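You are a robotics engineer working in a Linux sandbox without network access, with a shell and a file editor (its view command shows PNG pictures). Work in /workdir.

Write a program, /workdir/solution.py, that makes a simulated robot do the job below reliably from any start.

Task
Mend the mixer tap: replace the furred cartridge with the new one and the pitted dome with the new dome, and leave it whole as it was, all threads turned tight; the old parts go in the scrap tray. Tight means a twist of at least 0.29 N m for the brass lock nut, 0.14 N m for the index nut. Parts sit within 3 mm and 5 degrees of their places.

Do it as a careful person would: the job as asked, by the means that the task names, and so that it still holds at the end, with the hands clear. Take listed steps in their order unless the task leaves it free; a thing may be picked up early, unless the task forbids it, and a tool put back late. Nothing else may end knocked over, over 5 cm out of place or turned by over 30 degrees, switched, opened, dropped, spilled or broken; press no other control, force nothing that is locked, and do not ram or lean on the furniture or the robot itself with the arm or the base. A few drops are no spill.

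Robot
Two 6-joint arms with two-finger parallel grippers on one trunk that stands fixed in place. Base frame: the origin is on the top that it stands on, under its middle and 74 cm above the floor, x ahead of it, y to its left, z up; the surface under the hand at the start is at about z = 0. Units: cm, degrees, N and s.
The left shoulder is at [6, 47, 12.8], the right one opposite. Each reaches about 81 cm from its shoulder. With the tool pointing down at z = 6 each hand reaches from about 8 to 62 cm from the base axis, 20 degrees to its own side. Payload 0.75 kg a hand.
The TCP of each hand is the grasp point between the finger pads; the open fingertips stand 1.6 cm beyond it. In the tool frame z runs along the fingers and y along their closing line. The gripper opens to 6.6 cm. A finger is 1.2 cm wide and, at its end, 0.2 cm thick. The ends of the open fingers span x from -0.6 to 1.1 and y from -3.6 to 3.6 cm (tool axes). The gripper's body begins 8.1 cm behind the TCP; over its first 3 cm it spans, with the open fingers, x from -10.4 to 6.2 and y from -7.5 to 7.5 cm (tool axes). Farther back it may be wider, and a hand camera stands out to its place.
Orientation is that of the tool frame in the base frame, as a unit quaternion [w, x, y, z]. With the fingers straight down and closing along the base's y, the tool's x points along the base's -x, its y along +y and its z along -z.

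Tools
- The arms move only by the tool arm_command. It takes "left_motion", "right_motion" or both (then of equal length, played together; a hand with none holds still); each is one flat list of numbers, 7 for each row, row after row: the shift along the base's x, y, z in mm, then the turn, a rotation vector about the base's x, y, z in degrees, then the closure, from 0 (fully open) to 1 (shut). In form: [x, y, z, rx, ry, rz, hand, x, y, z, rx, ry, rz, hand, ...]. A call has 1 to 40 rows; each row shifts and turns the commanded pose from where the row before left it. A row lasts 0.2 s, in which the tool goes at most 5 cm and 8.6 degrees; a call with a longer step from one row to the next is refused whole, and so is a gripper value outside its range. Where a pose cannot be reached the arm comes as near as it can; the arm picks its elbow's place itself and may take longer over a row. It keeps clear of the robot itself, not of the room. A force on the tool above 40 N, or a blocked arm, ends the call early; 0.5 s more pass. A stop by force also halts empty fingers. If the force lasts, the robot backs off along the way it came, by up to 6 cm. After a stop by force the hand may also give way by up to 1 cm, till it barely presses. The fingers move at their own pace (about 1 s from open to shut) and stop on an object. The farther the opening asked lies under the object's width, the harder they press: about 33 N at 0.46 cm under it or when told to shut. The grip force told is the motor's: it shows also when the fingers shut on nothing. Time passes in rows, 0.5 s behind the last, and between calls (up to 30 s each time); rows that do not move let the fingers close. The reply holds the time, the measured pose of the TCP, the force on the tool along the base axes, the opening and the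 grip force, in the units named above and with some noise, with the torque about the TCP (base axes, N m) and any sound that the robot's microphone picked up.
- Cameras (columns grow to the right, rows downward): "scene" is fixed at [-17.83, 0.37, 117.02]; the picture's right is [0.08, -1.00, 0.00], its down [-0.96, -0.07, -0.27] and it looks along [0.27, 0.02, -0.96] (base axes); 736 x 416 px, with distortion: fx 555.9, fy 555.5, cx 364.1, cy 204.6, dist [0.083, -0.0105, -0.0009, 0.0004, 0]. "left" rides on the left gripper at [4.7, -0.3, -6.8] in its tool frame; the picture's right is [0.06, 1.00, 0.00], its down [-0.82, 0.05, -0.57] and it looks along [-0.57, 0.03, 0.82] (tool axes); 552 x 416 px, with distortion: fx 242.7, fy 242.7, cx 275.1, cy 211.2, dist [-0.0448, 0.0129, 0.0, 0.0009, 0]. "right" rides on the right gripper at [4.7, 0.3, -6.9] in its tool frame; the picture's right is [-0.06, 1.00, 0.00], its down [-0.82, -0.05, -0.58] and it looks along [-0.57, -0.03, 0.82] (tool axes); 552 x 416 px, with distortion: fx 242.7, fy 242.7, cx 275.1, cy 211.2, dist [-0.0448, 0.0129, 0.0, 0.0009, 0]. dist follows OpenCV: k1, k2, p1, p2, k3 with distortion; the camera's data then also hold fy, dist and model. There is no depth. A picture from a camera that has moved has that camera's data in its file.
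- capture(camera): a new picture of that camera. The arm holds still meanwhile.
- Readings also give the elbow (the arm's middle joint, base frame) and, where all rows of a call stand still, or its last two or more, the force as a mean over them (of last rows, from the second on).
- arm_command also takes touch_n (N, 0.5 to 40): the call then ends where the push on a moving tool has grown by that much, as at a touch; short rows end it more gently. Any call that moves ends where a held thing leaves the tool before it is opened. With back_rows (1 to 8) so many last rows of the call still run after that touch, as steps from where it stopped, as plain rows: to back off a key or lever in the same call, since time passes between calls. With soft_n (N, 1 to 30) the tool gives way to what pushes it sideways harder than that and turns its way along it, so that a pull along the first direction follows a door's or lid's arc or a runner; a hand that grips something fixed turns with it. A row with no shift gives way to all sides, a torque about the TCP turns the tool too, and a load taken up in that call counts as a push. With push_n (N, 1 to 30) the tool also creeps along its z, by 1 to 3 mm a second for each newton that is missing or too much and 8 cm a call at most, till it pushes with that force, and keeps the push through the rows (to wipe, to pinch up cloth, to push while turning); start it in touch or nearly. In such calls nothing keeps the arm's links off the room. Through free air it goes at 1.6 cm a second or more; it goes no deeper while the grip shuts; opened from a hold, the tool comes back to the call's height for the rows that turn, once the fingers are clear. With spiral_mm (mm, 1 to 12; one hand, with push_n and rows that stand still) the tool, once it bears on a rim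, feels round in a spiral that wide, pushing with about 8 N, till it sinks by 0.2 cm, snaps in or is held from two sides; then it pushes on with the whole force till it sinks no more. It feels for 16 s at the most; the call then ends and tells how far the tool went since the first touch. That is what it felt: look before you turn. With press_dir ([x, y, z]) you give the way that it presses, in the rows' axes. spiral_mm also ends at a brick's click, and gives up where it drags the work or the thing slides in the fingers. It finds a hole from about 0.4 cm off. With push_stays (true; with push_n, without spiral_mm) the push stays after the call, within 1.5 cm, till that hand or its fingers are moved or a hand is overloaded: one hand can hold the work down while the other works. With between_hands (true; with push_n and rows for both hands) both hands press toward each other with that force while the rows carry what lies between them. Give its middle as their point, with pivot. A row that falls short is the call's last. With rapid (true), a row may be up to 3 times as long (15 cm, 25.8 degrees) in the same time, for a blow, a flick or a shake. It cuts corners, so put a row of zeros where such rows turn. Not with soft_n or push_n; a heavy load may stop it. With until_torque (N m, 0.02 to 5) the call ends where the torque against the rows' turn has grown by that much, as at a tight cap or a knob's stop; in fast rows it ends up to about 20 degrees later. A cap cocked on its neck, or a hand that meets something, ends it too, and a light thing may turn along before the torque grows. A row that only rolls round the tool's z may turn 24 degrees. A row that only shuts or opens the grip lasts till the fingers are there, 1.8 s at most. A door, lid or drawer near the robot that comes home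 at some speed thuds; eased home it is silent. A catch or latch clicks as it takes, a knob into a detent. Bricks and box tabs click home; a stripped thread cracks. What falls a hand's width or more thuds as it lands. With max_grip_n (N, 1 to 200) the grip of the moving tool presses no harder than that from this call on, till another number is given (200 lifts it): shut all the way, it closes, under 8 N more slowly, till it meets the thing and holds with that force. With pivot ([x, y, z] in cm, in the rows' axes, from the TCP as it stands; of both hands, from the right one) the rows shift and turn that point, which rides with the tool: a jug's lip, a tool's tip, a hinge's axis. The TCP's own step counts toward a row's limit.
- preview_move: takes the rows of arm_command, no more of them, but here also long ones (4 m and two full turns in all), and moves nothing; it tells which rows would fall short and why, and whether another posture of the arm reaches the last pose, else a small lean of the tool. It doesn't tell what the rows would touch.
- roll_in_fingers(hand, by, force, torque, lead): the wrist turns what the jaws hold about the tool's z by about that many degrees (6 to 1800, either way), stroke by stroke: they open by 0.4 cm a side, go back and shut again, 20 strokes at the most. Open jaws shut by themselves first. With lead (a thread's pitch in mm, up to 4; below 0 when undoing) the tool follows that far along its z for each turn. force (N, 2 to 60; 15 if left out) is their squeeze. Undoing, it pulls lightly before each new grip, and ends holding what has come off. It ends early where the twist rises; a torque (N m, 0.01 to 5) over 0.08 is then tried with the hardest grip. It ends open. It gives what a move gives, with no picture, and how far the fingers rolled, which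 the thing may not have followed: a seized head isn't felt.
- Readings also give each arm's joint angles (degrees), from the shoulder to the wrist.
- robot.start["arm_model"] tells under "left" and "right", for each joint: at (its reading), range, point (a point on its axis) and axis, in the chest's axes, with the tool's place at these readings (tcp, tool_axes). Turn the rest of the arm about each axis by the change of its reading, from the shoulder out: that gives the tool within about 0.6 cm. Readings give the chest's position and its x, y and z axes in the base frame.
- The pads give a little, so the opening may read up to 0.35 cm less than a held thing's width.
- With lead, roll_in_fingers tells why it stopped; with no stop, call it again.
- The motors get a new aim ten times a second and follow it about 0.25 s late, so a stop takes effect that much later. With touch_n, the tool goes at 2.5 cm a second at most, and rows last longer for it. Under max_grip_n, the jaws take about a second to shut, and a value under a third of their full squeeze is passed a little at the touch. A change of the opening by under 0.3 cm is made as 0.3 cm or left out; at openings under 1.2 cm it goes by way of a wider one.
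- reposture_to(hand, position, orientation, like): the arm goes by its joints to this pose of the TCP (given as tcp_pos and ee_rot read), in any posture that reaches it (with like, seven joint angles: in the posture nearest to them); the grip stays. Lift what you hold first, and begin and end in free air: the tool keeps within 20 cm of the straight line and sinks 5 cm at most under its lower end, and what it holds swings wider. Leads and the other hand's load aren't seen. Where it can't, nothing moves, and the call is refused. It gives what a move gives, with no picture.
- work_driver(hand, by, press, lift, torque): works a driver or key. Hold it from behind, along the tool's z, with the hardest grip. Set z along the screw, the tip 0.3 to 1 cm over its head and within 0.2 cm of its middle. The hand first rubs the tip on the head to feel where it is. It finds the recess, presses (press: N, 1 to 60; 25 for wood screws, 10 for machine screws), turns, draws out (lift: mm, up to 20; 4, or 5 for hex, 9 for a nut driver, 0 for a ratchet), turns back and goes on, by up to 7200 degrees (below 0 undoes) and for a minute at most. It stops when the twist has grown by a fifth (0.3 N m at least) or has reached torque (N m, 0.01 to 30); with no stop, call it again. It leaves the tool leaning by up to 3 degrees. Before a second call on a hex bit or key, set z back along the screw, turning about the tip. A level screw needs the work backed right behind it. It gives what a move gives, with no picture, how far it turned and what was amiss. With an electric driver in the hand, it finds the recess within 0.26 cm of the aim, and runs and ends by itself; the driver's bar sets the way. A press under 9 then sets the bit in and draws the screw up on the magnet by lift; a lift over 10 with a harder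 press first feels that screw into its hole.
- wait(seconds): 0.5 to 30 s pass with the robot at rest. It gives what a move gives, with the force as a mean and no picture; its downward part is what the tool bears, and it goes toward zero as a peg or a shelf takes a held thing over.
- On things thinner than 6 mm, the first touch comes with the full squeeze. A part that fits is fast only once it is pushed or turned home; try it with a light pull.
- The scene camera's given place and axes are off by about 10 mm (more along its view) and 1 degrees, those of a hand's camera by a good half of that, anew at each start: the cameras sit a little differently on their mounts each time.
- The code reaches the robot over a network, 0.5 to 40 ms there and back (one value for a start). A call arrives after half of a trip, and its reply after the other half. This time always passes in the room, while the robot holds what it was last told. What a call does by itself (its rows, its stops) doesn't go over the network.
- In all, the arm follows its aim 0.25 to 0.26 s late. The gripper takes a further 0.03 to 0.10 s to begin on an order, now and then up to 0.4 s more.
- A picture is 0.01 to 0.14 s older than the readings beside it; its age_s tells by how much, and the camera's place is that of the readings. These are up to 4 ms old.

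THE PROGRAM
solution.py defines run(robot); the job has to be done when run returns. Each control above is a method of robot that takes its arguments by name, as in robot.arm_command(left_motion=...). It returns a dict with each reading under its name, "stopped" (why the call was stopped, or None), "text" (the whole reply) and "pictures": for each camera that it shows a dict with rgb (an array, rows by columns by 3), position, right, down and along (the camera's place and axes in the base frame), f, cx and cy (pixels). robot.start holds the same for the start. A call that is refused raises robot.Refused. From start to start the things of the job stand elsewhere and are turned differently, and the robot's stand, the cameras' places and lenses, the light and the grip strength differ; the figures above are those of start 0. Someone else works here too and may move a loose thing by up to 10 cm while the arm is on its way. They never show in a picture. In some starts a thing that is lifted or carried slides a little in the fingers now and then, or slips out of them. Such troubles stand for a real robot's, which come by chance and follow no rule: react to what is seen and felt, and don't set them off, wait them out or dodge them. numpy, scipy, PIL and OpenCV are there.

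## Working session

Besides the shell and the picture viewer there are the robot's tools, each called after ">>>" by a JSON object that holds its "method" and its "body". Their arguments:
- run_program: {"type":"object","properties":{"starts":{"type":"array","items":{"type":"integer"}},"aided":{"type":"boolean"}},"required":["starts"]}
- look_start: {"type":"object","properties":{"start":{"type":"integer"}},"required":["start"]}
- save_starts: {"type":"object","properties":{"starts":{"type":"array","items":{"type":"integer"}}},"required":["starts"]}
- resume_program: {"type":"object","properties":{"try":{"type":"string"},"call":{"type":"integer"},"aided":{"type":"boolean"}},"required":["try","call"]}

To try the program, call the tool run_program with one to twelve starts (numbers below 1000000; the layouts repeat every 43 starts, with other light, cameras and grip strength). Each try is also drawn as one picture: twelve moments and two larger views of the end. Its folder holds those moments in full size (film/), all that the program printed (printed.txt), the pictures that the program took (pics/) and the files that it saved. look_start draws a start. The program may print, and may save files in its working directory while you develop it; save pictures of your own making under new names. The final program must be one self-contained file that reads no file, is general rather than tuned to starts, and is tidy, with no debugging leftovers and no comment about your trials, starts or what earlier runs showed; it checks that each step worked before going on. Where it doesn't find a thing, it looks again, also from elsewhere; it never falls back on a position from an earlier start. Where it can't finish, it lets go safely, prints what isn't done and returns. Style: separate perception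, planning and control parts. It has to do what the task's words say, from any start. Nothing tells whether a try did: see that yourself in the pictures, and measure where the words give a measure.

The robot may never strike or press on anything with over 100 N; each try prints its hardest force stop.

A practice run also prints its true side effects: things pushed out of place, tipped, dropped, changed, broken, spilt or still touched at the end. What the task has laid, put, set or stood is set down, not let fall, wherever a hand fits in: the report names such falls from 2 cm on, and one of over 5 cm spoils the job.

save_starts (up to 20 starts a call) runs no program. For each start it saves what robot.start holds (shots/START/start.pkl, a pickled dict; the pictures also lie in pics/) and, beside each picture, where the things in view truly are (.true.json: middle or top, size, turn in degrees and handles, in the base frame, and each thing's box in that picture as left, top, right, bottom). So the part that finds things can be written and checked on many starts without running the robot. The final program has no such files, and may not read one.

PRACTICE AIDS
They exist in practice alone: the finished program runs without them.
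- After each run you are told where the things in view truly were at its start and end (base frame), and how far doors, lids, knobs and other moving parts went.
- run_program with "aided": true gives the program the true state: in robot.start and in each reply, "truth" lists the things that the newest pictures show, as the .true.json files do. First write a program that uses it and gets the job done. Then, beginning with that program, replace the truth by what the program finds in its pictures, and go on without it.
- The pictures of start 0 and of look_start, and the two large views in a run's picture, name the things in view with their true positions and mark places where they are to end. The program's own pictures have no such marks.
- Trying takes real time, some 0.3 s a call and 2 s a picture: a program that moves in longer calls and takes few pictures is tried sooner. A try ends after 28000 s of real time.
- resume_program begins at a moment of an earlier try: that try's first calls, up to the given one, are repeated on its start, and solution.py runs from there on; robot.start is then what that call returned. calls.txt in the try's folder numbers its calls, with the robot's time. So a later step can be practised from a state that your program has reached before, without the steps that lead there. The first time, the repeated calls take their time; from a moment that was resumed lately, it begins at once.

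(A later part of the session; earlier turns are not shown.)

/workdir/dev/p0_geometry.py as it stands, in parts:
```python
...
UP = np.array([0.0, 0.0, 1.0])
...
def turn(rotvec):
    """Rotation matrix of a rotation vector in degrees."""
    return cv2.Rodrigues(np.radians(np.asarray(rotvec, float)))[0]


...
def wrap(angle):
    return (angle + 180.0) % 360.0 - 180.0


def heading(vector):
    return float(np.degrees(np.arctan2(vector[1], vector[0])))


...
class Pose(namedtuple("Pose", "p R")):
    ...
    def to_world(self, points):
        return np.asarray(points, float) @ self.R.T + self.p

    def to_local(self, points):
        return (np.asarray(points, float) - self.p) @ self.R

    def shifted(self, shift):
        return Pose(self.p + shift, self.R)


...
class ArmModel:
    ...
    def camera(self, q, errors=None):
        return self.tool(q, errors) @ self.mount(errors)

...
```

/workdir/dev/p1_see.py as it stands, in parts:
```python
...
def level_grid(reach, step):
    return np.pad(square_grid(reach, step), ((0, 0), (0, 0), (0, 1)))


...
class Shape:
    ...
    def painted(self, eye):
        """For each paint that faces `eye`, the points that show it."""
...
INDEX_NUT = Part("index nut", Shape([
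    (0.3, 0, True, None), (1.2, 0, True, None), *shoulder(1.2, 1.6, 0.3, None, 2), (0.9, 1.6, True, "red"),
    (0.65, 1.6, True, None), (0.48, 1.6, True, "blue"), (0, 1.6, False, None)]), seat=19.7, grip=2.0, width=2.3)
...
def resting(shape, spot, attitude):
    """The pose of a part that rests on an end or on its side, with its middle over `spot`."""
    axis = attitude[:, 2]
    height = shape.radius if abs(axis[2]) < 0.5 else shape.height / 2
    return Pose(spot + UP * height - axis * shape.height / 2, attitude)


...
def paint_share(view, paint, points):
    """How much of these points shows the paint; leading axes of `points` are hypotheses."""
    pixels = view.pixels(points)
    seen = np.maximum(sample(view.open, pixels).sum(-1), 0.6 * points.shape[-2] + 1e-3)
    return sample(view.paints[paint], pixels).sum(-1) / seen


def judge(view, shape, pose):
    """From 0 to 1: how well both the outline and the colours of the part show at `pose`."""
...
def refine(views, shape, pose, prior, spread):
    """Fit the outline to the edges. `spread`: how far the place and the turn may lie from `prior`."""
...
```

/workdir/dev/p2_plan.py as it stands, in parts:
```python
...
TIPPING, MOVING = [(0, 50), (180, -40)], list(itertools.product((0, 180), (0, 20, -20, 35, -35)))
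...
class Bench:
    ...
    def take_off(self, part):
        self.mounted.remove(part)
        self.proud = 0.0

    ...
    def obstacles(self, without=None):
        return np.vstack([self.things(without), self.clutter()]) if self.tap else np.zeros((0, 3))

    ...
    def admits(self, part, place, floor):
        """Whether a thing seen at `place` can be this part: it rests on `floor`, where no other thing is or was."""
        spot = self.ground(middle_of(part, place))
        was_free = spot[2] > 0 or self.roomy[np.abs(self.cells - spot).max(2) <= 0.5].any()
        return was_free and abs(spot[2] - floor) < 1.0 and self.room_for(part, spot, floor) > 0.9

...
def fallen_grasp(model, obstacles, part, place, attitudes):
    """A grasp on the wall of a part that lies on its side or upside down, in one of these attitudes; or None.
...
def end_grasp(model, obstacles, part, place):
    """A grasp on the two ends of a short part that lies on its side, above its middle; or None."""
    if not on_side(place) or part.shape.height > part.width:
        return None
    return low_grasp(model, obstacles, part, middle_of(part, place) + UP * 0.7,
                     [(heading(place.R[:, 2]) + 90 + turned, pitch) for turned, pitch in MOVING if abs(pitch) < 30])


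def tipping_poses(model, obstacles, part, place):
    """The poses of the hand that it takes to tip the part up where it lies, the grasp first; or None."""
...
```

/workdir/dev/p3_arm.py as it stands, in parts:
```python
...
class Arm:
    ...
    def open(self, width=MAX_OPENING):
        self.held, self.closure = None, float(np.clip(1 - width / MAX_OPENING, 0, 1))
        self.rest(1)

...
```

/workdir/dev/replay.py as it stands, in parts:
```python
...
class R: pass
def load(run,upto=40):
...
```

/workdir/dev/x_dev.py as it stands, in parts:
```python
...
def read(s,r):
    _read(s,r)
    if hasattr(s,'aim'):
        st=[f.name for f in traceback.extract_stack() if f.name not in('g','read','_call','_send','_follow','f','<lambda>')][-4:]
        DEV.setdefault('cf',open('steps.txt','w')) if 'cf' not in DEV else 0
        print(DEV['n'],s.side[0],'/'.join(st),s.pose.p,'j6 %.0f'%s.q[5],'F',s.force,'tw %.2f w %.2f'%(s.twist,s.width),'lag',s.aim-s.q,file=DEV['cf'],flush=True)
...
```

View /workdir/dev/o33.png

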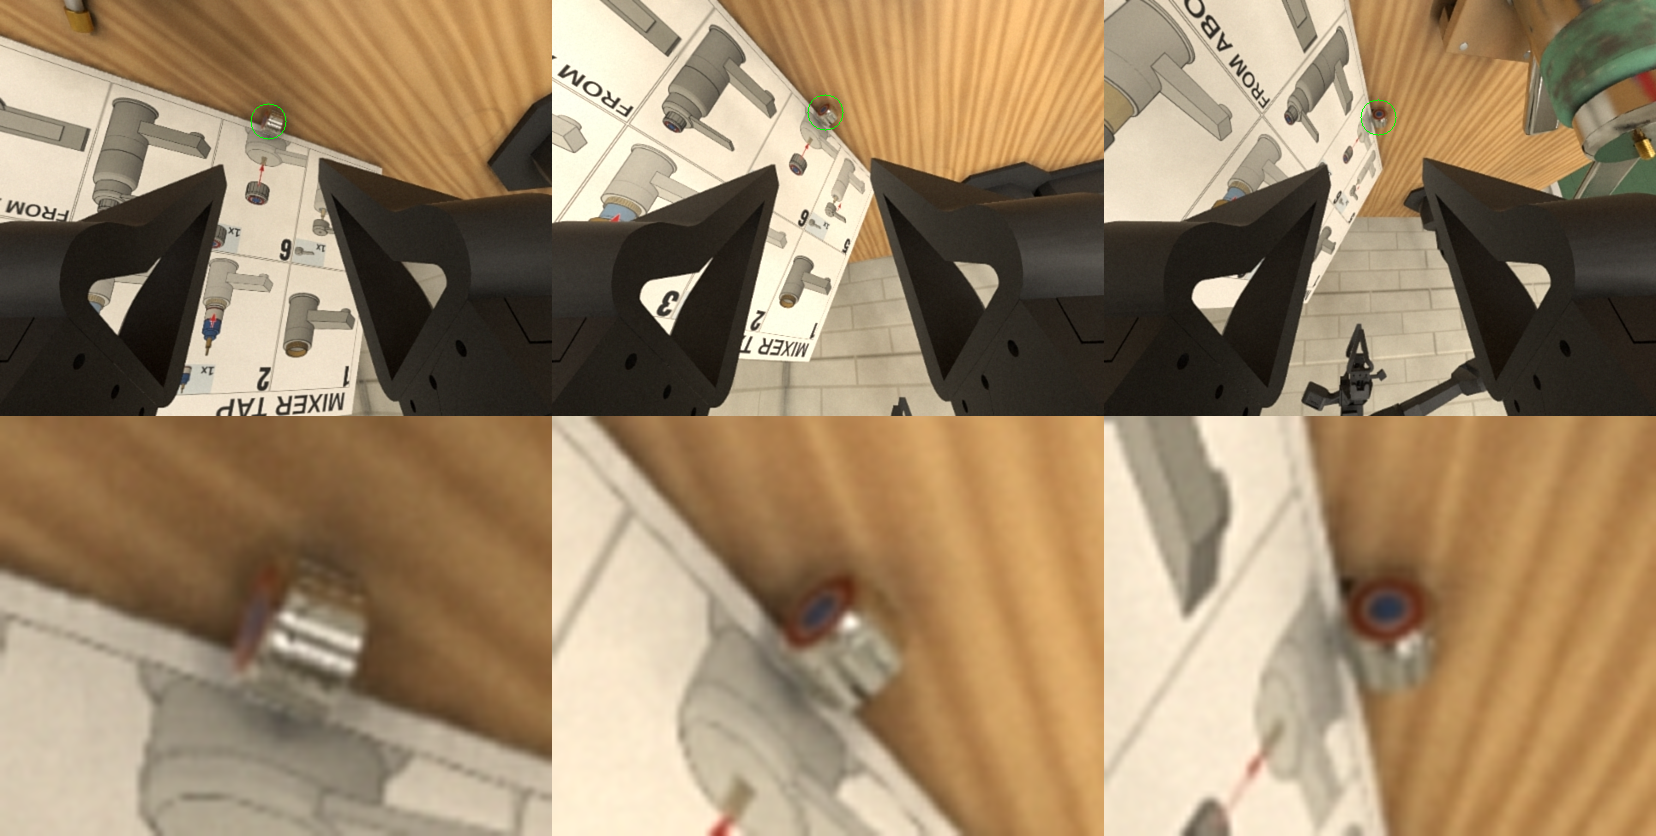

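```bash
cd /workdir/dev && sed -n 1,345p p1_see.py; cat t26.py
```

```text
# ======================================================================================
# Perception
# ======================================================================================


def ramp(values, low, high):
    return np.clip((values - low) / (high - low), 0.0, 1.0)


def sample(image, pixels):
    """The image at these pixels, interpolated; 0 outside it. An image of bytes reads from 0 to 1."""
    flat = np.asarray(pixels, np.float32).reshape(-1, 2)
    width = 1024
    padded = np.resize(flat, (-(-max(len(flat), 1) // width) * width, 2)).reshape(-1, width, 2)
    values = cv2.remap(image, padded, None, cv2.INTER_LINEAR, borderMode=cv2.BORDER_CONSTANT, borderValue=0)
    values = values.reshape(-1, *image.shape[2:])[:len(flat)].reshape(*np.shape(pixels)[:-1], *image.shape[2:])
    return values / np.float32(255) if image.dtype == np.uint8 else values


def square_grid(reach, step):
    side = np.arange(-int(reach / step), int(reach / step) + 1) * step
    return np.stack(np.meshgrid(side, side), -1)


def level_grid(reach, step):
    return np.pad(square_grid(reach, step), ((0, 0), (0, 0), (0, 1)))


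def grown(mask, size):
    return cv2.dilate(mask.astype(np.uint8), np.ones((size, size), np.uint8)) > 0


def opened(mask, size):
    return cv2.morphologyEx(mask.astype(np.uint8), cv2.MORPH_OPEN, np.ones((size, size), np.uint8)) > 0


def closed(mask, size):
    return ~opened(~mask, size)


def convex(mask):
    hull = cv2.convexHull(cv2.findNonZero(mask.astype(np.uint8)))
    return cv2.fillConvexPoly(np.zeros(mask.shape, np.uint8), hull, 1) > 0


def patches(mask):
    """The connected parts of a mask."""
    count, labels = cv2.connectedComponents(mask.astype(np.uint8))
    return [labels == label for label in range(1, count)]


class View:
    """A picture with its camera: colours relative to the wooden top, and the run of its edges."""

    def __init__(self, rgb, lens, camera, covered=(), joints=None):
        self.lens, self.camera, self.joints = lens, camera, joints
        self.rgb = cv2.GaussianBlur(np.ascontiguousarray(rgb, np.uint8), (0, 0), 0.7)
        mask = np.full(rgb.shape[:2], 255, np.uint8)
        for polygon in covered:
            cv2.fillPoly(mask, [np.round(polygon).astype(np.int32)], 0)
        self.open = cv2.erode(mask, np.ones((7, 7), np.uint8), borderValue=0)
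        tone = np.log(self.rgb + np.float32(8))
        self.paints = self._paints(tone)
        dx, dy = (cv2.Sobel(tone, cv2.CV_32F, *order, scale=1 / 8) for order in ((1, 0), (0, 1)))
        run = np.stack([(dx * dx - dy * dy).mean(2), (2 * dx * dy).mean(2), (dx * dx + dy * dy).mean(2)], -1)
        run = cv2.GaussianBlur(run, (0, 0), 0.7)
        self.grain = run[..., :2] / (run[..., 2:] + 0.05 ** 2) * (self.open[..., None] > 0)

    def _paints(self, tone):
        blue, green = tone[..., 2] - tone[..., 0], tone[..., 1] - tone[..., 0]
        wood = (blue > -1.1) & (blue < -0.45) & (np.abs(green - 0.38 * blue) < 0.1) & (self.open > 0)
        wood_blue, wood_green = (np.median(blue[wood]), np.median(green[wood])) if wood.sum() > 500 else (-0.73, -0.28)
        self.blueness = cool = blue - wood_blue
        tint = green - wood_green - 0.42 * cool
        paints = {
            "wood": ramp(np.abs(cool), 0.33, 0.23) * ramp(np.abs(tint), 0.10, 0.05),
            "grey": ramp(cool, 0.18, 0.33) * ramp(cool, 1.05, 0.85) * ramp(np.abs(tint), 0.16, 0.10),
            "blue": ramp(cool, 0.8, 1.05) * ramp(tint, -0.25, -0.12),
            "red": ramp(tint, -0.12, -0.25),
            "green": ramp(tint, 0.04, 0.11) * ramp(cool, 0.12, 0.3) * ramp(cool, 1.1, 0.9),
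            "brass": ramp(tint, 0.05, 0.12) * ramp(cool, 0.2, 0.0),
        }
        light = tone.mean(2)
        light -= np.median(light[wood] if wood.any() else light)
        paints["white"] = paints["grey"] * ramp(light, -0.2, 0.0)
        paints["mirror"] = np.maximum(paints["grey"], ramp(light, -0.9, -1.2))  # of the ceiling or of the hand
        return {name: (paint * self.open).astype(np.uint8) for name, paint in paints.items()}

    def pixels(self, points):
        local = self.camera.to_local(points)
        return np.where(local[..., 2:] > 1.0, self.lens.project(local), -1e4)

    def shows(self, paint, points):
        return sample(self.paints[paint], self.pixels(points))

    def sees(self, points):
        return sample(self.open, self.pixels(points))

    def edges_near(self, pixels, normals, reach):
        """The strongest edge across each normal: its place, and whether there is one."""
        steps = np.arange(-reach - 0.75, reach + 0.76, 0.25)
        colours = sample(self.rgb, pixels[:, None] + normals[:, None] * steps[:, None])
        contrast = np.linalg.norm(colours[:, 6:] - colours[:, :-6], axis=2)
        contrast = cv2.GaussianBlur(contrast, (5, 1), 0)
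        best = contrast.argmax(1)
        peaked = (best > 0) & (best < contrast.shape[1] - 1)
        found = peaked & (contrast.max(1) > 0.035) & (sample(self.open, pixels) > 0.9)
        return pixels + normals * steps[3:-3][best][:, None], found


class Shape:
    """A turned part standing on z = 0. A row of its profile, from the foot to the top's middle,
    is (radius, height, whether a rim shows there, the paint up to the next row). `bars` are
    further straight edges; `bore` is the radius of a hole that tells it from things of like outline."""

    SPACING = 0.2

    def __init__(self, profile, bars=(), bore=0.0):
        corners = np.array([row[:2] for row in profile], float)
        self.radii, self.heights = corners.T
        self.radius, self.height = self.radii.max(), self.heights.max()
        self.face = self.heights[self.radii > 0.5 * self.radius].max()
        self.bars, self.bore = np.array(bars, float), bore
        self.size = max(self.height, 2 * self.radius)
        self.angle_step = min(45.0 / self.size, 10.0)  # fine enough for a search
        steps = np.diff(corners, axis=0)
        normals = np.vstack([[0, -1], unit(steps[:, ::-1] * [1, -1]), [0, 1]])
        self.rings = [(self._ring(r, z, self.SPACING), rim, normals[k:k + 2])
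                      for k, (r, z, rim, _) in enumerate(profile) if r > 0]
        self.walls = np.array([(*point, -step[0] / step[1]) for corner, step in zip(corners, steps) if step[1] > 0.3
                               for point in self._along(corner, step, self.SPACING)])
        painted = {}
        for corner, step, normal, (_, _, _, paint) in zip(corners, steps, normals[1:], profile):
            for r, z in self._along(corner, step, 0.3 * self.radius) if paint else ():
                ring = self._ring(r, z, 0.3 * self.radius)
                painted.setdefault(paint, []).append(np.c_[ring, unit(ring * [1, 1, 0]) * normal[0] + UP * normal[1]])
        self.patches = {paint: np.hsplit(np.vstack(rings), 2) for paint, rings in painted.items()}

    @staticmethod
    def _along(first, step, spacing):
        count = int(np.linalg.norm(step) / spacing) + 1
        return first + step * (np.arange(count)[:, None] + 0.5) / count

    @staticmethod
    def _ring(radius, z, spacing):
        count = max(8, int(2 * np.pi * radius / spacing))
        angles = 2 * np.pi * (np.arange(count) + 0.5) / count
        return np.c_[radius * np.cos(angles), radius * np.sin(angles), np.full(count, z)]

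    def in_sight(self, points, eye):
        """Which of these points of the part it doesn't hide itself."""
        way = points[:, None] + unit(eye - points)[:, None] * np.geomspace(0.1, 8, 14)[:, None]
        outer = np.interp(way[..., 2], self.heights + np.arange(len(self.heights)) * 1e-6, self.radii, 0, 0)
        return ~(np.linalg.norm(way[..., :2], axis=2) < outer - 0.03).any(1)

    def painted(self, eye):
        """For each paint that faces `eye`, the points that show it."""
        painted = {}
        for paint, (points, normals) in self.patches.items():
            shown = self.in_sight(points, eye) & ((unit(eye - points) * normals).sum(1) > 0.4)
            if shown.mean() > 0.2:
                painted[paint] = points[shown]
        return painted

    def outline(self, eye):
        """Points of the edges that show from `eye`, and the edges' directions there."""
        points, runs = [], []
        for ring, rim, normals in self.rings:
            sight = eye - ring
            facing = np.c_[(sight[:, :2] * unit(ring[:, :2])).sum(1), sight[:, 2]] @ normals.T > 0
            points.append(ring[rim | (facing[:, 0] != facing[:, 1])])
            runs.append(np.cross(UP, points[-1]))
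        r, z, slope = self.walls.T
        cosine = (r + slope * (z - eye[2])) / max(np.linalg.norm(eye[:2]), 1e-3)
        grazed = np.abs(cosine) < 1
        for side in (1, -1):
            angle = np.arctan2(eye[1], eye[0]) + side * np.arccos(cosine[grazed])
            outward = np.c_[np.cos(angle), np.sin(angle)]
            points.append(np.c_[outward * r[grazed, None], z[grazed]])
            runs.append(np.cross(np.c_[outward, slope[grazed]], points[-1] - eye))
        for first, last in self.bars:
            points.append(self._along(first, last - first, self.SPACING))
            runs.append(np.tile(last - first, (len(points[-1]), 1)))
        points, runs = np.vstack(points), unit(np.vstack(runs))
        shown = self.in_sight(points, eye)
        return points[shown], runs[shown]


def shoulder(radius, height, rounding, paint, steps=3):
    """Profile rows of a rounded edge, from the wall to just short of the top face."""
    return [(radius - rounding * (1 - np.cos(a)), height - rounding * (1 - np.sin(a)), False, paint)
            for a in np.arange(steps) * np.pi / 2 / steps]


def dome_shape(wall, top, bore=0.0):
    return Shape([(2.55, 0, True, None), (2.78, 0, True, wall), *shoulder(2.78, 4.4, 1.2, top, 5),
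                  (1.58, 4.4, False, top), (1.3, 4.4, True, None)], bore=bore)


def cartridge_shape(head, stem):
    return Shape([(1.75, 0, True, None), (1.75, 2.85, bool(head), head), (1.75, 5.05, False, head),
                  (1.6, 5.2, False, head), (1.2, 5.2, False, head), (1.2, 6.3, False, head), (1.1, 6.4, False, head),
                  (0.46, 6.4, True, stem), (0.46, 8.3, False, stem), (0.22, 8.45, False, stem),
                  (0.22, 10.0, False, None)])


class Part:
    """A part of the tap: how high its foot sits on the tap, and where and how wide it is gripped."""

    def __init__(self, name, shape, seat, grip, width):
        self.name, self.shape, self.seat, self.grip, self.width = name, shape, seat, grip, width
        self.opening = min(MAX_OPENING, width + 1.7)


INDEX_NUT = Part("index nut", Shape([
    (0.3, 0, True, None), (1.2, 0, True, None), *shoulder(1.2, 1.6, 0.3, None, 2), (0.9, 1.6, True, "red"),
    (0.65, 1.6, True, None), (0.48, 1.6, True, "blue"), (0, 1.6, False, None)]), seat=19.7, grip=2.0, width=2.3)
LEVER = Part("lever", Shape([
    (0.5, 0, True, None), (2.18, 0, True, None), *shoulder(2.18, 2.4, 0.4, None, 2), (1.85, 2.4, True, "mirror"),
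    (0.3, 2.4, True, None)], bars=[[(2.5, y, 2.1), (9, y, 3.3)] for y in (1, -1)]), seat=17.3, grip=2.0, width=4.34)
LOCK_NUT = Part("lock nut", Shape([
    (2.0, 0, True, None), (2.36, 0, True, None), (2.36, 3.3, True, "brass"), (1.35, 3.3, True, None)]),
    seat=13.0, grip=2.7, width=4.7)
OLD_DOME = Part("pitted dome", dome_shape("green", "green"), seat=12.9, grip=3.0, width=5.35)
NEW_DOME = Part("new dome", dome_shape(None, "grey", bore=1.3), seat=12.9, grip=3.0, width=5.35)
OLD_CARTRIDGE = Part("furred cartridge", cartridge_shape(None, "brass"), seat=10.6, grip=5.5, width=3.37)
NEW_CARTRIDGE = Part("new cartridge", cartridge_shape("blue", None), seat=10.6, grip=5.5, width=3.37)
TAP_BODY = Shape([(2.7, 0, False, None), (2.7, 12.9, True, None), (2.0, 12.9, False, "brass"),
                  (2.0, 13.9, True, "brass"), (1.8, 13.9, True, None)])
MAST_FOOT = Shape([(5.1, 0, True, "grey"), (5.1, 4.2, True, "grey"), (4.5, 4.2, False, None), (3.6, 4.2, False, None),
                   (3.6, 7.0, False, None)])
MAST_PLACE = np.array([-0.2, 0.0, 0.0])
BOARD_HEIGHT, BOARD_HALF, SPOUT_HEADING = 4.3, np.array([4.5, 7.8]), 120.0
TRAY_FLOOR, TRAY_RIM, TRAY_HALF = 0.4, 2.5, 6.2

Sighting = namedtuple("Sighting", "pose score")


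def standing(point, yaw=0.0):
    return Pose(np.array(point, float), turn(UP * yaw))


def resting(shape, spot, attitude):
    """The pose of a part that rests on an end or on its side, with its middle over `spot`."""
    axis = attitude[:, 2]
    height = shape.radius if abs(axis[2]) < 0.5 else shape.height / 2
    return Pose(spot + UP * height - axis * shape.height / 2, attitude)


def drawn(view, shape, pose):
    """The part's outline at `pose`: points in its own frame, their pixels and the normals there."""
    points, runs = shape.outline(pose.to_local(view.camera.p))
    pixels = view.pixels(pose.to_world(points))
    along = view.pixels(pose.to_world(points + 0.01 * runs)) - pixels
    along /= np.linalg.norm(along, axis=1, keepdims=True) + 1e-9
    return points, pixels, np.c_[along[:, 1], -along[:, 0]]


def edge_match(view, pixels, normals):
    """How well the picture's edges run along an outline; leading axes of `pixels` are hypotheses."""
    doubled = np.c_[normals[:, 0] ** 2 - normals[:, 1] ** 2, 2 * normals[:, 0] * normals[:, 1]]
    seen = np.maximum(sample(view.open, pixels).sum(-1), 0.6 * len(normals) + 1)
    return (sample(view.grain, pixels) * doubled).sum((-1, -2)) / seen


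def paint_share(view, paint, points):
    """How much of these points shows the paint; leading axes of `points` are hypotheses."""
    pixels = view.pixels(points)
    seen = np.maximum(sample(view.open, pixels).sum(-1), 0.6 * points.shape[-2] + 1e-3)
    return sample(view.paints[paint], pixels).sum(-1) / seen


def judge(view, shape, pose):
    """From 0 to 1: how well both the outline and the colours of the part show at `pose`."""
    painted = shape.painted(pose.to_local(view.camera.p))
    shares = {paint: paint_share(view, paint, pose.to_world(points)) for paint, points in painted.items()}
    if on_side(pose):  # its face mirrors the wood then, and only a strong colour still shows
        colour = max((shares[paint] for paint in shares.keys() - {"grey", "mirror"}), default=1.0)
    else:
        colour = min(shares.values(), default=1.0)
    points, pixels, normals = drawn(view, shape, pose)
    score = max(edge_match(view, pixels, normals), 0.0) * ramp(colour, 0.1, 0.55)
    if shape.bore and not leans(pose):
        hole = np.linalg.norm(points[:, :2], axis=1) < shape.bore + 0.05
        score *= ramp(edge_match(view, pixels[hole], normals[hole]), 0.1, 0.5)
    return float(score)


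def align(view, shape, pose, reach, depth):
    """Shift the part across the line of sight, and by up to `depth` along it, to the best match."""
    _, pixels, normals = drawn(view, shape, pose)
    middle = view.camera.to_local(pose.to_world(UP * shape.face))
    centre, distance = view.lens.project(middle), np.linalg.norm(middle)
    reach *= view.lens.f / max(middle[2], 3.0)
    shifts = square_grid(reach + 1.5, max(1.2, reach / 12)).reshape(-1, 2)
    steps = min(int(depth / distance / 0.035), 10)
    best = (-1.0, 1.0, np.zeros(2))
    for scale in 1 + 0.035 * np.arange(-steps, steps + 1):
        scores = edge_match(view, centre + (pixels - centre) / scale + shifts[:, None], normals)
        if scores.max() > best[0]:
            best = (scores.max(), scale, shifts[scores.argmax()])
    moved = unit(view.lens.rays(centre + best[2])[0]) * distance * best[1]
    return pose.shifted(view.camera.R @ (moved - middle))


def spin(views, shape, pose, reach=180.0):
    """Turn the part about its own axis to where its bars match best."""
    poses = [Pose(pose.p, pose.R @ turn(UP * angle)) for angle in np.arange(-reach, reach, 1.5)]
    points = np.vstack([np.linspace(first, last, 20) for first, last in shape.bars])
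    runs = np.repeat(shape.bars[:, 1] - shape.bars[:, 0], 20, axis=0)
    inside = np.linspace(*shape.bars.mean(0), 20)

    def match(view, turned):
        pixels = view.pixels(turned.to_world(points))
        along = view.pixels(turned.to_world(points + 1e-3 * runs)) - pixels
        normals = along[:, ::-1] * [1, -1] / (np.linalg.norm(along, axis=1, keepdims=True) + 1e-9)
        return edge_match(view, pixels, normals) + paint_share(view, "grey", turned.to_world(inside))

    return max(poses, key=lambda turned: sum(match(view, turned) for view in views))


def refine(views, shape, pose, prior, spread):
    """Fit the outline to the edges. `spread`: how far the place and the turn may lie from `prior`."""
    spread = np.maximum(np.asarray(spread, float), 1e-3)
    middle = UP * shape.face

    def moved(x):
        rotation = turn(x[3:]) @ pose.R
        return Pose(pose.to_world(middle) + x[:3] - rotation @ middle, rotation)

    def misfit(x):
        now = moved(x)
        gaps = np.concatenate([((view.pixels(now.to_world(points)) - edges) * normals).sum(1)
                               for view, points, edges, normals in pairs])
        stray = np.r_[now.to_world(middle) - prior.to_world(middle), rotvec_of(now.R @ prior.R.T)] / spread
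        return np.r_[np.sign(gaps) * np.sqrt(np.log1p((gaps / 0.7) ** 2)) * 0.7, stray]

    x = np.zeros(6)
    for reach in (3.0, 2.0, 1.5):
        pairs = []
        for view in views:
            points, pixels, normals = drawn(view, shape, moved(x))
            edges, found = view.edges_near(pixels, normals, reach)
exec(open('/workdir/dev/replay.py').read())
from multiprocessing import Pool
cv2.setNumThreads(1)
def cases(run):
    try: M=pickle.load(open(run+'/meta.pkl','rb'))
    except Exception: return []
    pics=sorted([f for f in os.listdir(run+'/pics') if f.endswith('png') and not f.startswith('000_')],key=lambda f:int(f.split('_')[0])) if os.path.isdir(run+'/pics') else []
    V={m['pic']:m for m in M['meta'] if m['kind']=='view'}; out=[]; seen=set(); spots=[]
    for m in M['meta']:
        if m['kind']!='fallen' or 'pics' not in m or tuple(m['pics']) in seen or max(m['pics'])>len(pics): continue
        seen.add(tuple(m['pics'])); part=P[m['shape']]
        T=[t for n in m['pics'] for t in V[n]['truth'] or [] if part.name in t['name'] and 'centre' in t]
        there=T and np.linalg.norm(np.array(T[-1]['centre'][:2])-m['spot'][:2])<5
        key=(part.name,*np.round(m['spot'][:2]/1.5),T[-1]['tilt'] if there else None)
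        if key in spots: continue
        spots.append(key)
        if part is INDEX_NUT or (there and 60<T[-1]['tilt']<120):
            out.append((run,part.name,[(run+'/pics/'+pics[n-1],{k:V[n][k] for k in('lens','cam','covered')}) for n in m['pics']],m['spot'],m['res'][0],T[-1]['tilt'] if there else ('no' if V[m['pics'][0]]['truth'] else '?'),m['pics']))
    return out
def mk(f,m):
    L=Lens.__new__(Lens); L.__dict__=m['lens']; return View(cv2.imread(f)[...,::-1],L,Pose(*m['cam']),m['covered'])
def one(c):
    run,name,vs,spot,res,tilt,pics=c; views=[mk(*v) for v in vs]; S=P[name].shape; r=find_fallen(views,S,spot); old=Pose(*res[0])
    d=lambda p:'up' if p.R[2,2]>.5 else 'over' if p.R[2,2]<-.5 else 'side%.0f'%heading(p.R[:,2])
    s='%s %-16s %s true %s old %s %.2f new %s'%(run[-12:],name,pics[0],tilt,d(old),res[1],r and '%s %.2f'%(d(r),np.mean([judge(v,S,r) for v in views])))
    if r and on_side(r):
        s+=' edges %.2f'%np.mean([edge_match(v,*drawn(v,S,r)[1:]) for v in views])
        f=resting(S,at_height(r.to_world(UP*S.height/2),spot[2]),turn(UP*180)@r.R); f=best_fit(views,S,[f],level_grid(.6,.2).reshape(-1,3),[.5,.5,.2,0,0,5])
        s+=' flipped %.2f edges %.2f'%(f.score,np.mean([edge_match(v,*drawn(v,S,f.pose)[1:]) for v in views]))
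    return s
C=[c for run in sorted(glob.glob('/workdir/runs/0[4-8]*_start*')) for c in cases(run)]; C.sort(key=lambda c:(c[1],str(c[5]))); print(len(C),flush=True)
with Pool(min(8,os.cpu_count())) as p:
    for s in p.imap(one,C): print(s,flush=True)
```

```bash
cd /workdir/dev && cat > t34.py <<'EOF'
exec(open('/workdir/dev/replay.py').read())
job,view=load('089_start489',24); S=INDEX_NUT.shape; b=job.bench; b.take_off(INDEX_NUT)
for pics in ((55,56,57),(193,194,195),(384,385,386)):
    views=[view(n) for n in pics]; print(pics,[round(float(np.linalg.norm(v.camera.p-[28.3,15.6,1.2]))) for v in views])
    spot=np.array([28.2,16.0,0])
    best=[]
    for yaw in range(0,360,10):
        pose=resting(S,spot,turn(UP*yaw)@turn([90,0,0]))
        if abs(wrap(heading(pose.R[:,2])+75))>25: continue
        for sh in level_grid(1.2,.3).reshape(-1,3):
            p=pose.shifted(sh); best.append((np.mean([judge(v,S,p) for v in views]),p))
    s,p=max(best,key=lambda x:x[0]); p2=refine(views,S,p,p,[.5,.5,.2,0,0,5])
    for q in (p,p2):
        print(' ',q.to_world(UP*.8),'%.0f'%heading(q.R[:,2]),[(round(judge(v,S,q),2),{k:round(float(paint_share(v,k,q.to_world(pts))),2) for k,pts in S.painted(q.to_local(v.camera.p)).items()}) for v in views])
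place=resting(S,np.array([28.3,15.7,0]),turn(UP*15)@turn([90,0,0])); print(heading(place.R[:,2]))
b.loose[INDEX_NUT]=place; obs=b.obstacles(INDEX_NUT); print('admits',b.admits(INDEX_NUT,place,0.0))
for h in (job.right,job.left):
    print(h.side,tipping_poses(h.model,obs,INDEX_NUT,place),fallen_grasp(h.model,obs,INDEX_NUT,place,MOVING),end_grasp(h.model,obs,INDEX_NUT,place))
EOF
python3 t34.py
```

```text
(55, 56, 57) [27, 33, 38]
  [28.2 15.7  1.2] -70 [(0.04, {}), (0.14, {'red': 0.32}), (0.33, {'red': 0.39, 'blue': 0.16})]
  [28.13 15.8   1.2 ] -74 [(0.14, {}), (0.04, {'red': 0.15, 'blue': 0.0}), (0.23, {'red': 0.32, 'blue': 0.14})]
(193, 194, 195) [27, 33, 38]
  [27.9 15.7  1.2] -60 [(0.12, {}), (0.22, {}), (0.21, {'red': 0.32, 'blue': 0.19})]
  [27.85 15.91  0.94] -63 [(0.19, {}), (0.18, {}), (0.24, {'red': 0.33, 'blue': 0.23})]
(384, 385, 386) [40, 31, 25]
  [27.6 17.2  1.2] -60 [(0.48, {}), (0.18, {}), (0.0, {})]
  [27.57 17.19  1.33] -64 [(0.51, {}), (0.16, {}), (0.0, {})]
-75.0
admits True
right None None None
left None None Pose(p=array([27.74, 15.55,  2.75]), R=array([[ 0.91,  0.26,  0.33],
       [ 0.24, -0.97,  0.09],
       [ 0.34,  0.  , -0.94]]))
```

```bash
cd /workdir/dev && ./mk.sh p0_geometry.py p1_see.py p2_plan.py p3_arm.py p4_hand.py p5_job.py && cd .. && cp solution.py solution_v6.py && awk 'length>120' solution.py; diff solution_v5.py solution.py; python3 -m pyflakes solution.py 2>&1 | head; grep -n "open(\|pickle\|truth\|log(" solution.py | grep -v "self.open(\|np.log(\|def open"; wc -l solution.py; sed -n 1,45p solution.py
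```

```text
565,567c565,569
<     for chrome in ("grey", "mirror") if on_side(pose) else ():
<         painted.pop(chrome, None)  # it mirrors the wood then
<     colour = min((paint_share(view, paint, pose.to_world(points)) for paint, points in painted.items()), default=1.0)
---
>     shares = {paint: paint_share(view, paint, pose.to_world(points)) for paint, points in painted.items()}
>     if on_side(pose):  # its face mirrors the wood then, and only a strong colour still shows
>         colour = max((shares[paint] for paint in shares.keys() - {"grey", "mirror"}), default=1.0)
>     else:
>         colour = min(shares.values(), default=1.0)
1177,1178c1179,1180
< def choose_grasp(model, obstacles, poses, opening, rise):
<     """The roomiest, plainest of these poses of the hand from which it can rise by so much; or None."""
---
> def choose_grasp(model, obstacles, poses, opening, rise, usable=bool):
>     """The roomiest, plainest of these poses of the hand that is `usable` and lets it rise by so much; or None."""
1192c1194
<         if best is None or cost < best.cost:
---
>         if (best is None or cost < best.cost) and usable(pose):
1285a1288,1290
>     if part is not LEVER:  # it is left to rock down the last few degrees, or the hand's body would meet the top
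>         pitch = wrap(upright_pitch(hold) + tip)
>         tip += np.clip(pitch, -40, 52) - pitch
1869a1875,1877
>     def gets_over(self, grasp):
>         return bool(self.way_to(self.hover_over(grasp)))
> 
2059a2068
>         proud = -self.error(seated)[2]
2061a2071,2072
>         if proud > 0.4:
>             raise Trouble(f"the {part.name} doesn't go home")
2278c2289
<         grasp = choose_grasp(hand.model, self.bench.obstacles(part), poses, opening, rise)
---
>         grasp = choose_grasp(hand.model, self.bench.obstacles(part), poses, opening, rise, hand.gets_over)
2285,2287d2295
<         if poses and part is LEVER:
<             hand.turn_over(place, poses)
<             return True
2290c2298,2302
<         if grasp:
---
>         if not (grasp and hand.gets_over(grasp)):
>             return False
>         if poses and part is LEVER:
>             hand.turn_over(place, poses)
>         else:
2294c2306
<         return grasp is not None
---
>         return True
python3.13: No module named pyflakes
2538 solution.py
"""Mend the mixer tap: new cartridge, new dome, threads tight, old parts in the scrap tray.

Lengths are in cm and angles in degrees. The file has four parts: geometry, perception,
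planning and control; the job itself is at the end.
"""
import itertools
from collections import namedtuple
from contextlib import suppress

import cv2
import numpy as np
from scipy.optimize import least_squares
from scipy.spatial import cKDTree
from scipy.spatial.transform import Rotation


class Trouble(Exception):
    """A step did not work."""


class Stopped(Trouble):
    """The robot ended a move early."""


class Barred(Stopped):
    """The robot ended a move that came too near its own body."""


class Cramped(Trouble):
    """The hand has no room at a loose part."""


# ======================================================================================
# Geometry
# ======================================================================================

UP = np.array([0.0, 0.0, 1.0])
FINGERS_DOWN = np.diag([-1.0, 1.0, -1.0])
MAX_OPENING = 6.6


def turn(rotvec):
    """Rotation matrix of a rotation vector in degrees."""
    return cv2.Rodrigues(np.radians(np.asarray(rotvec, float)))[0]
```

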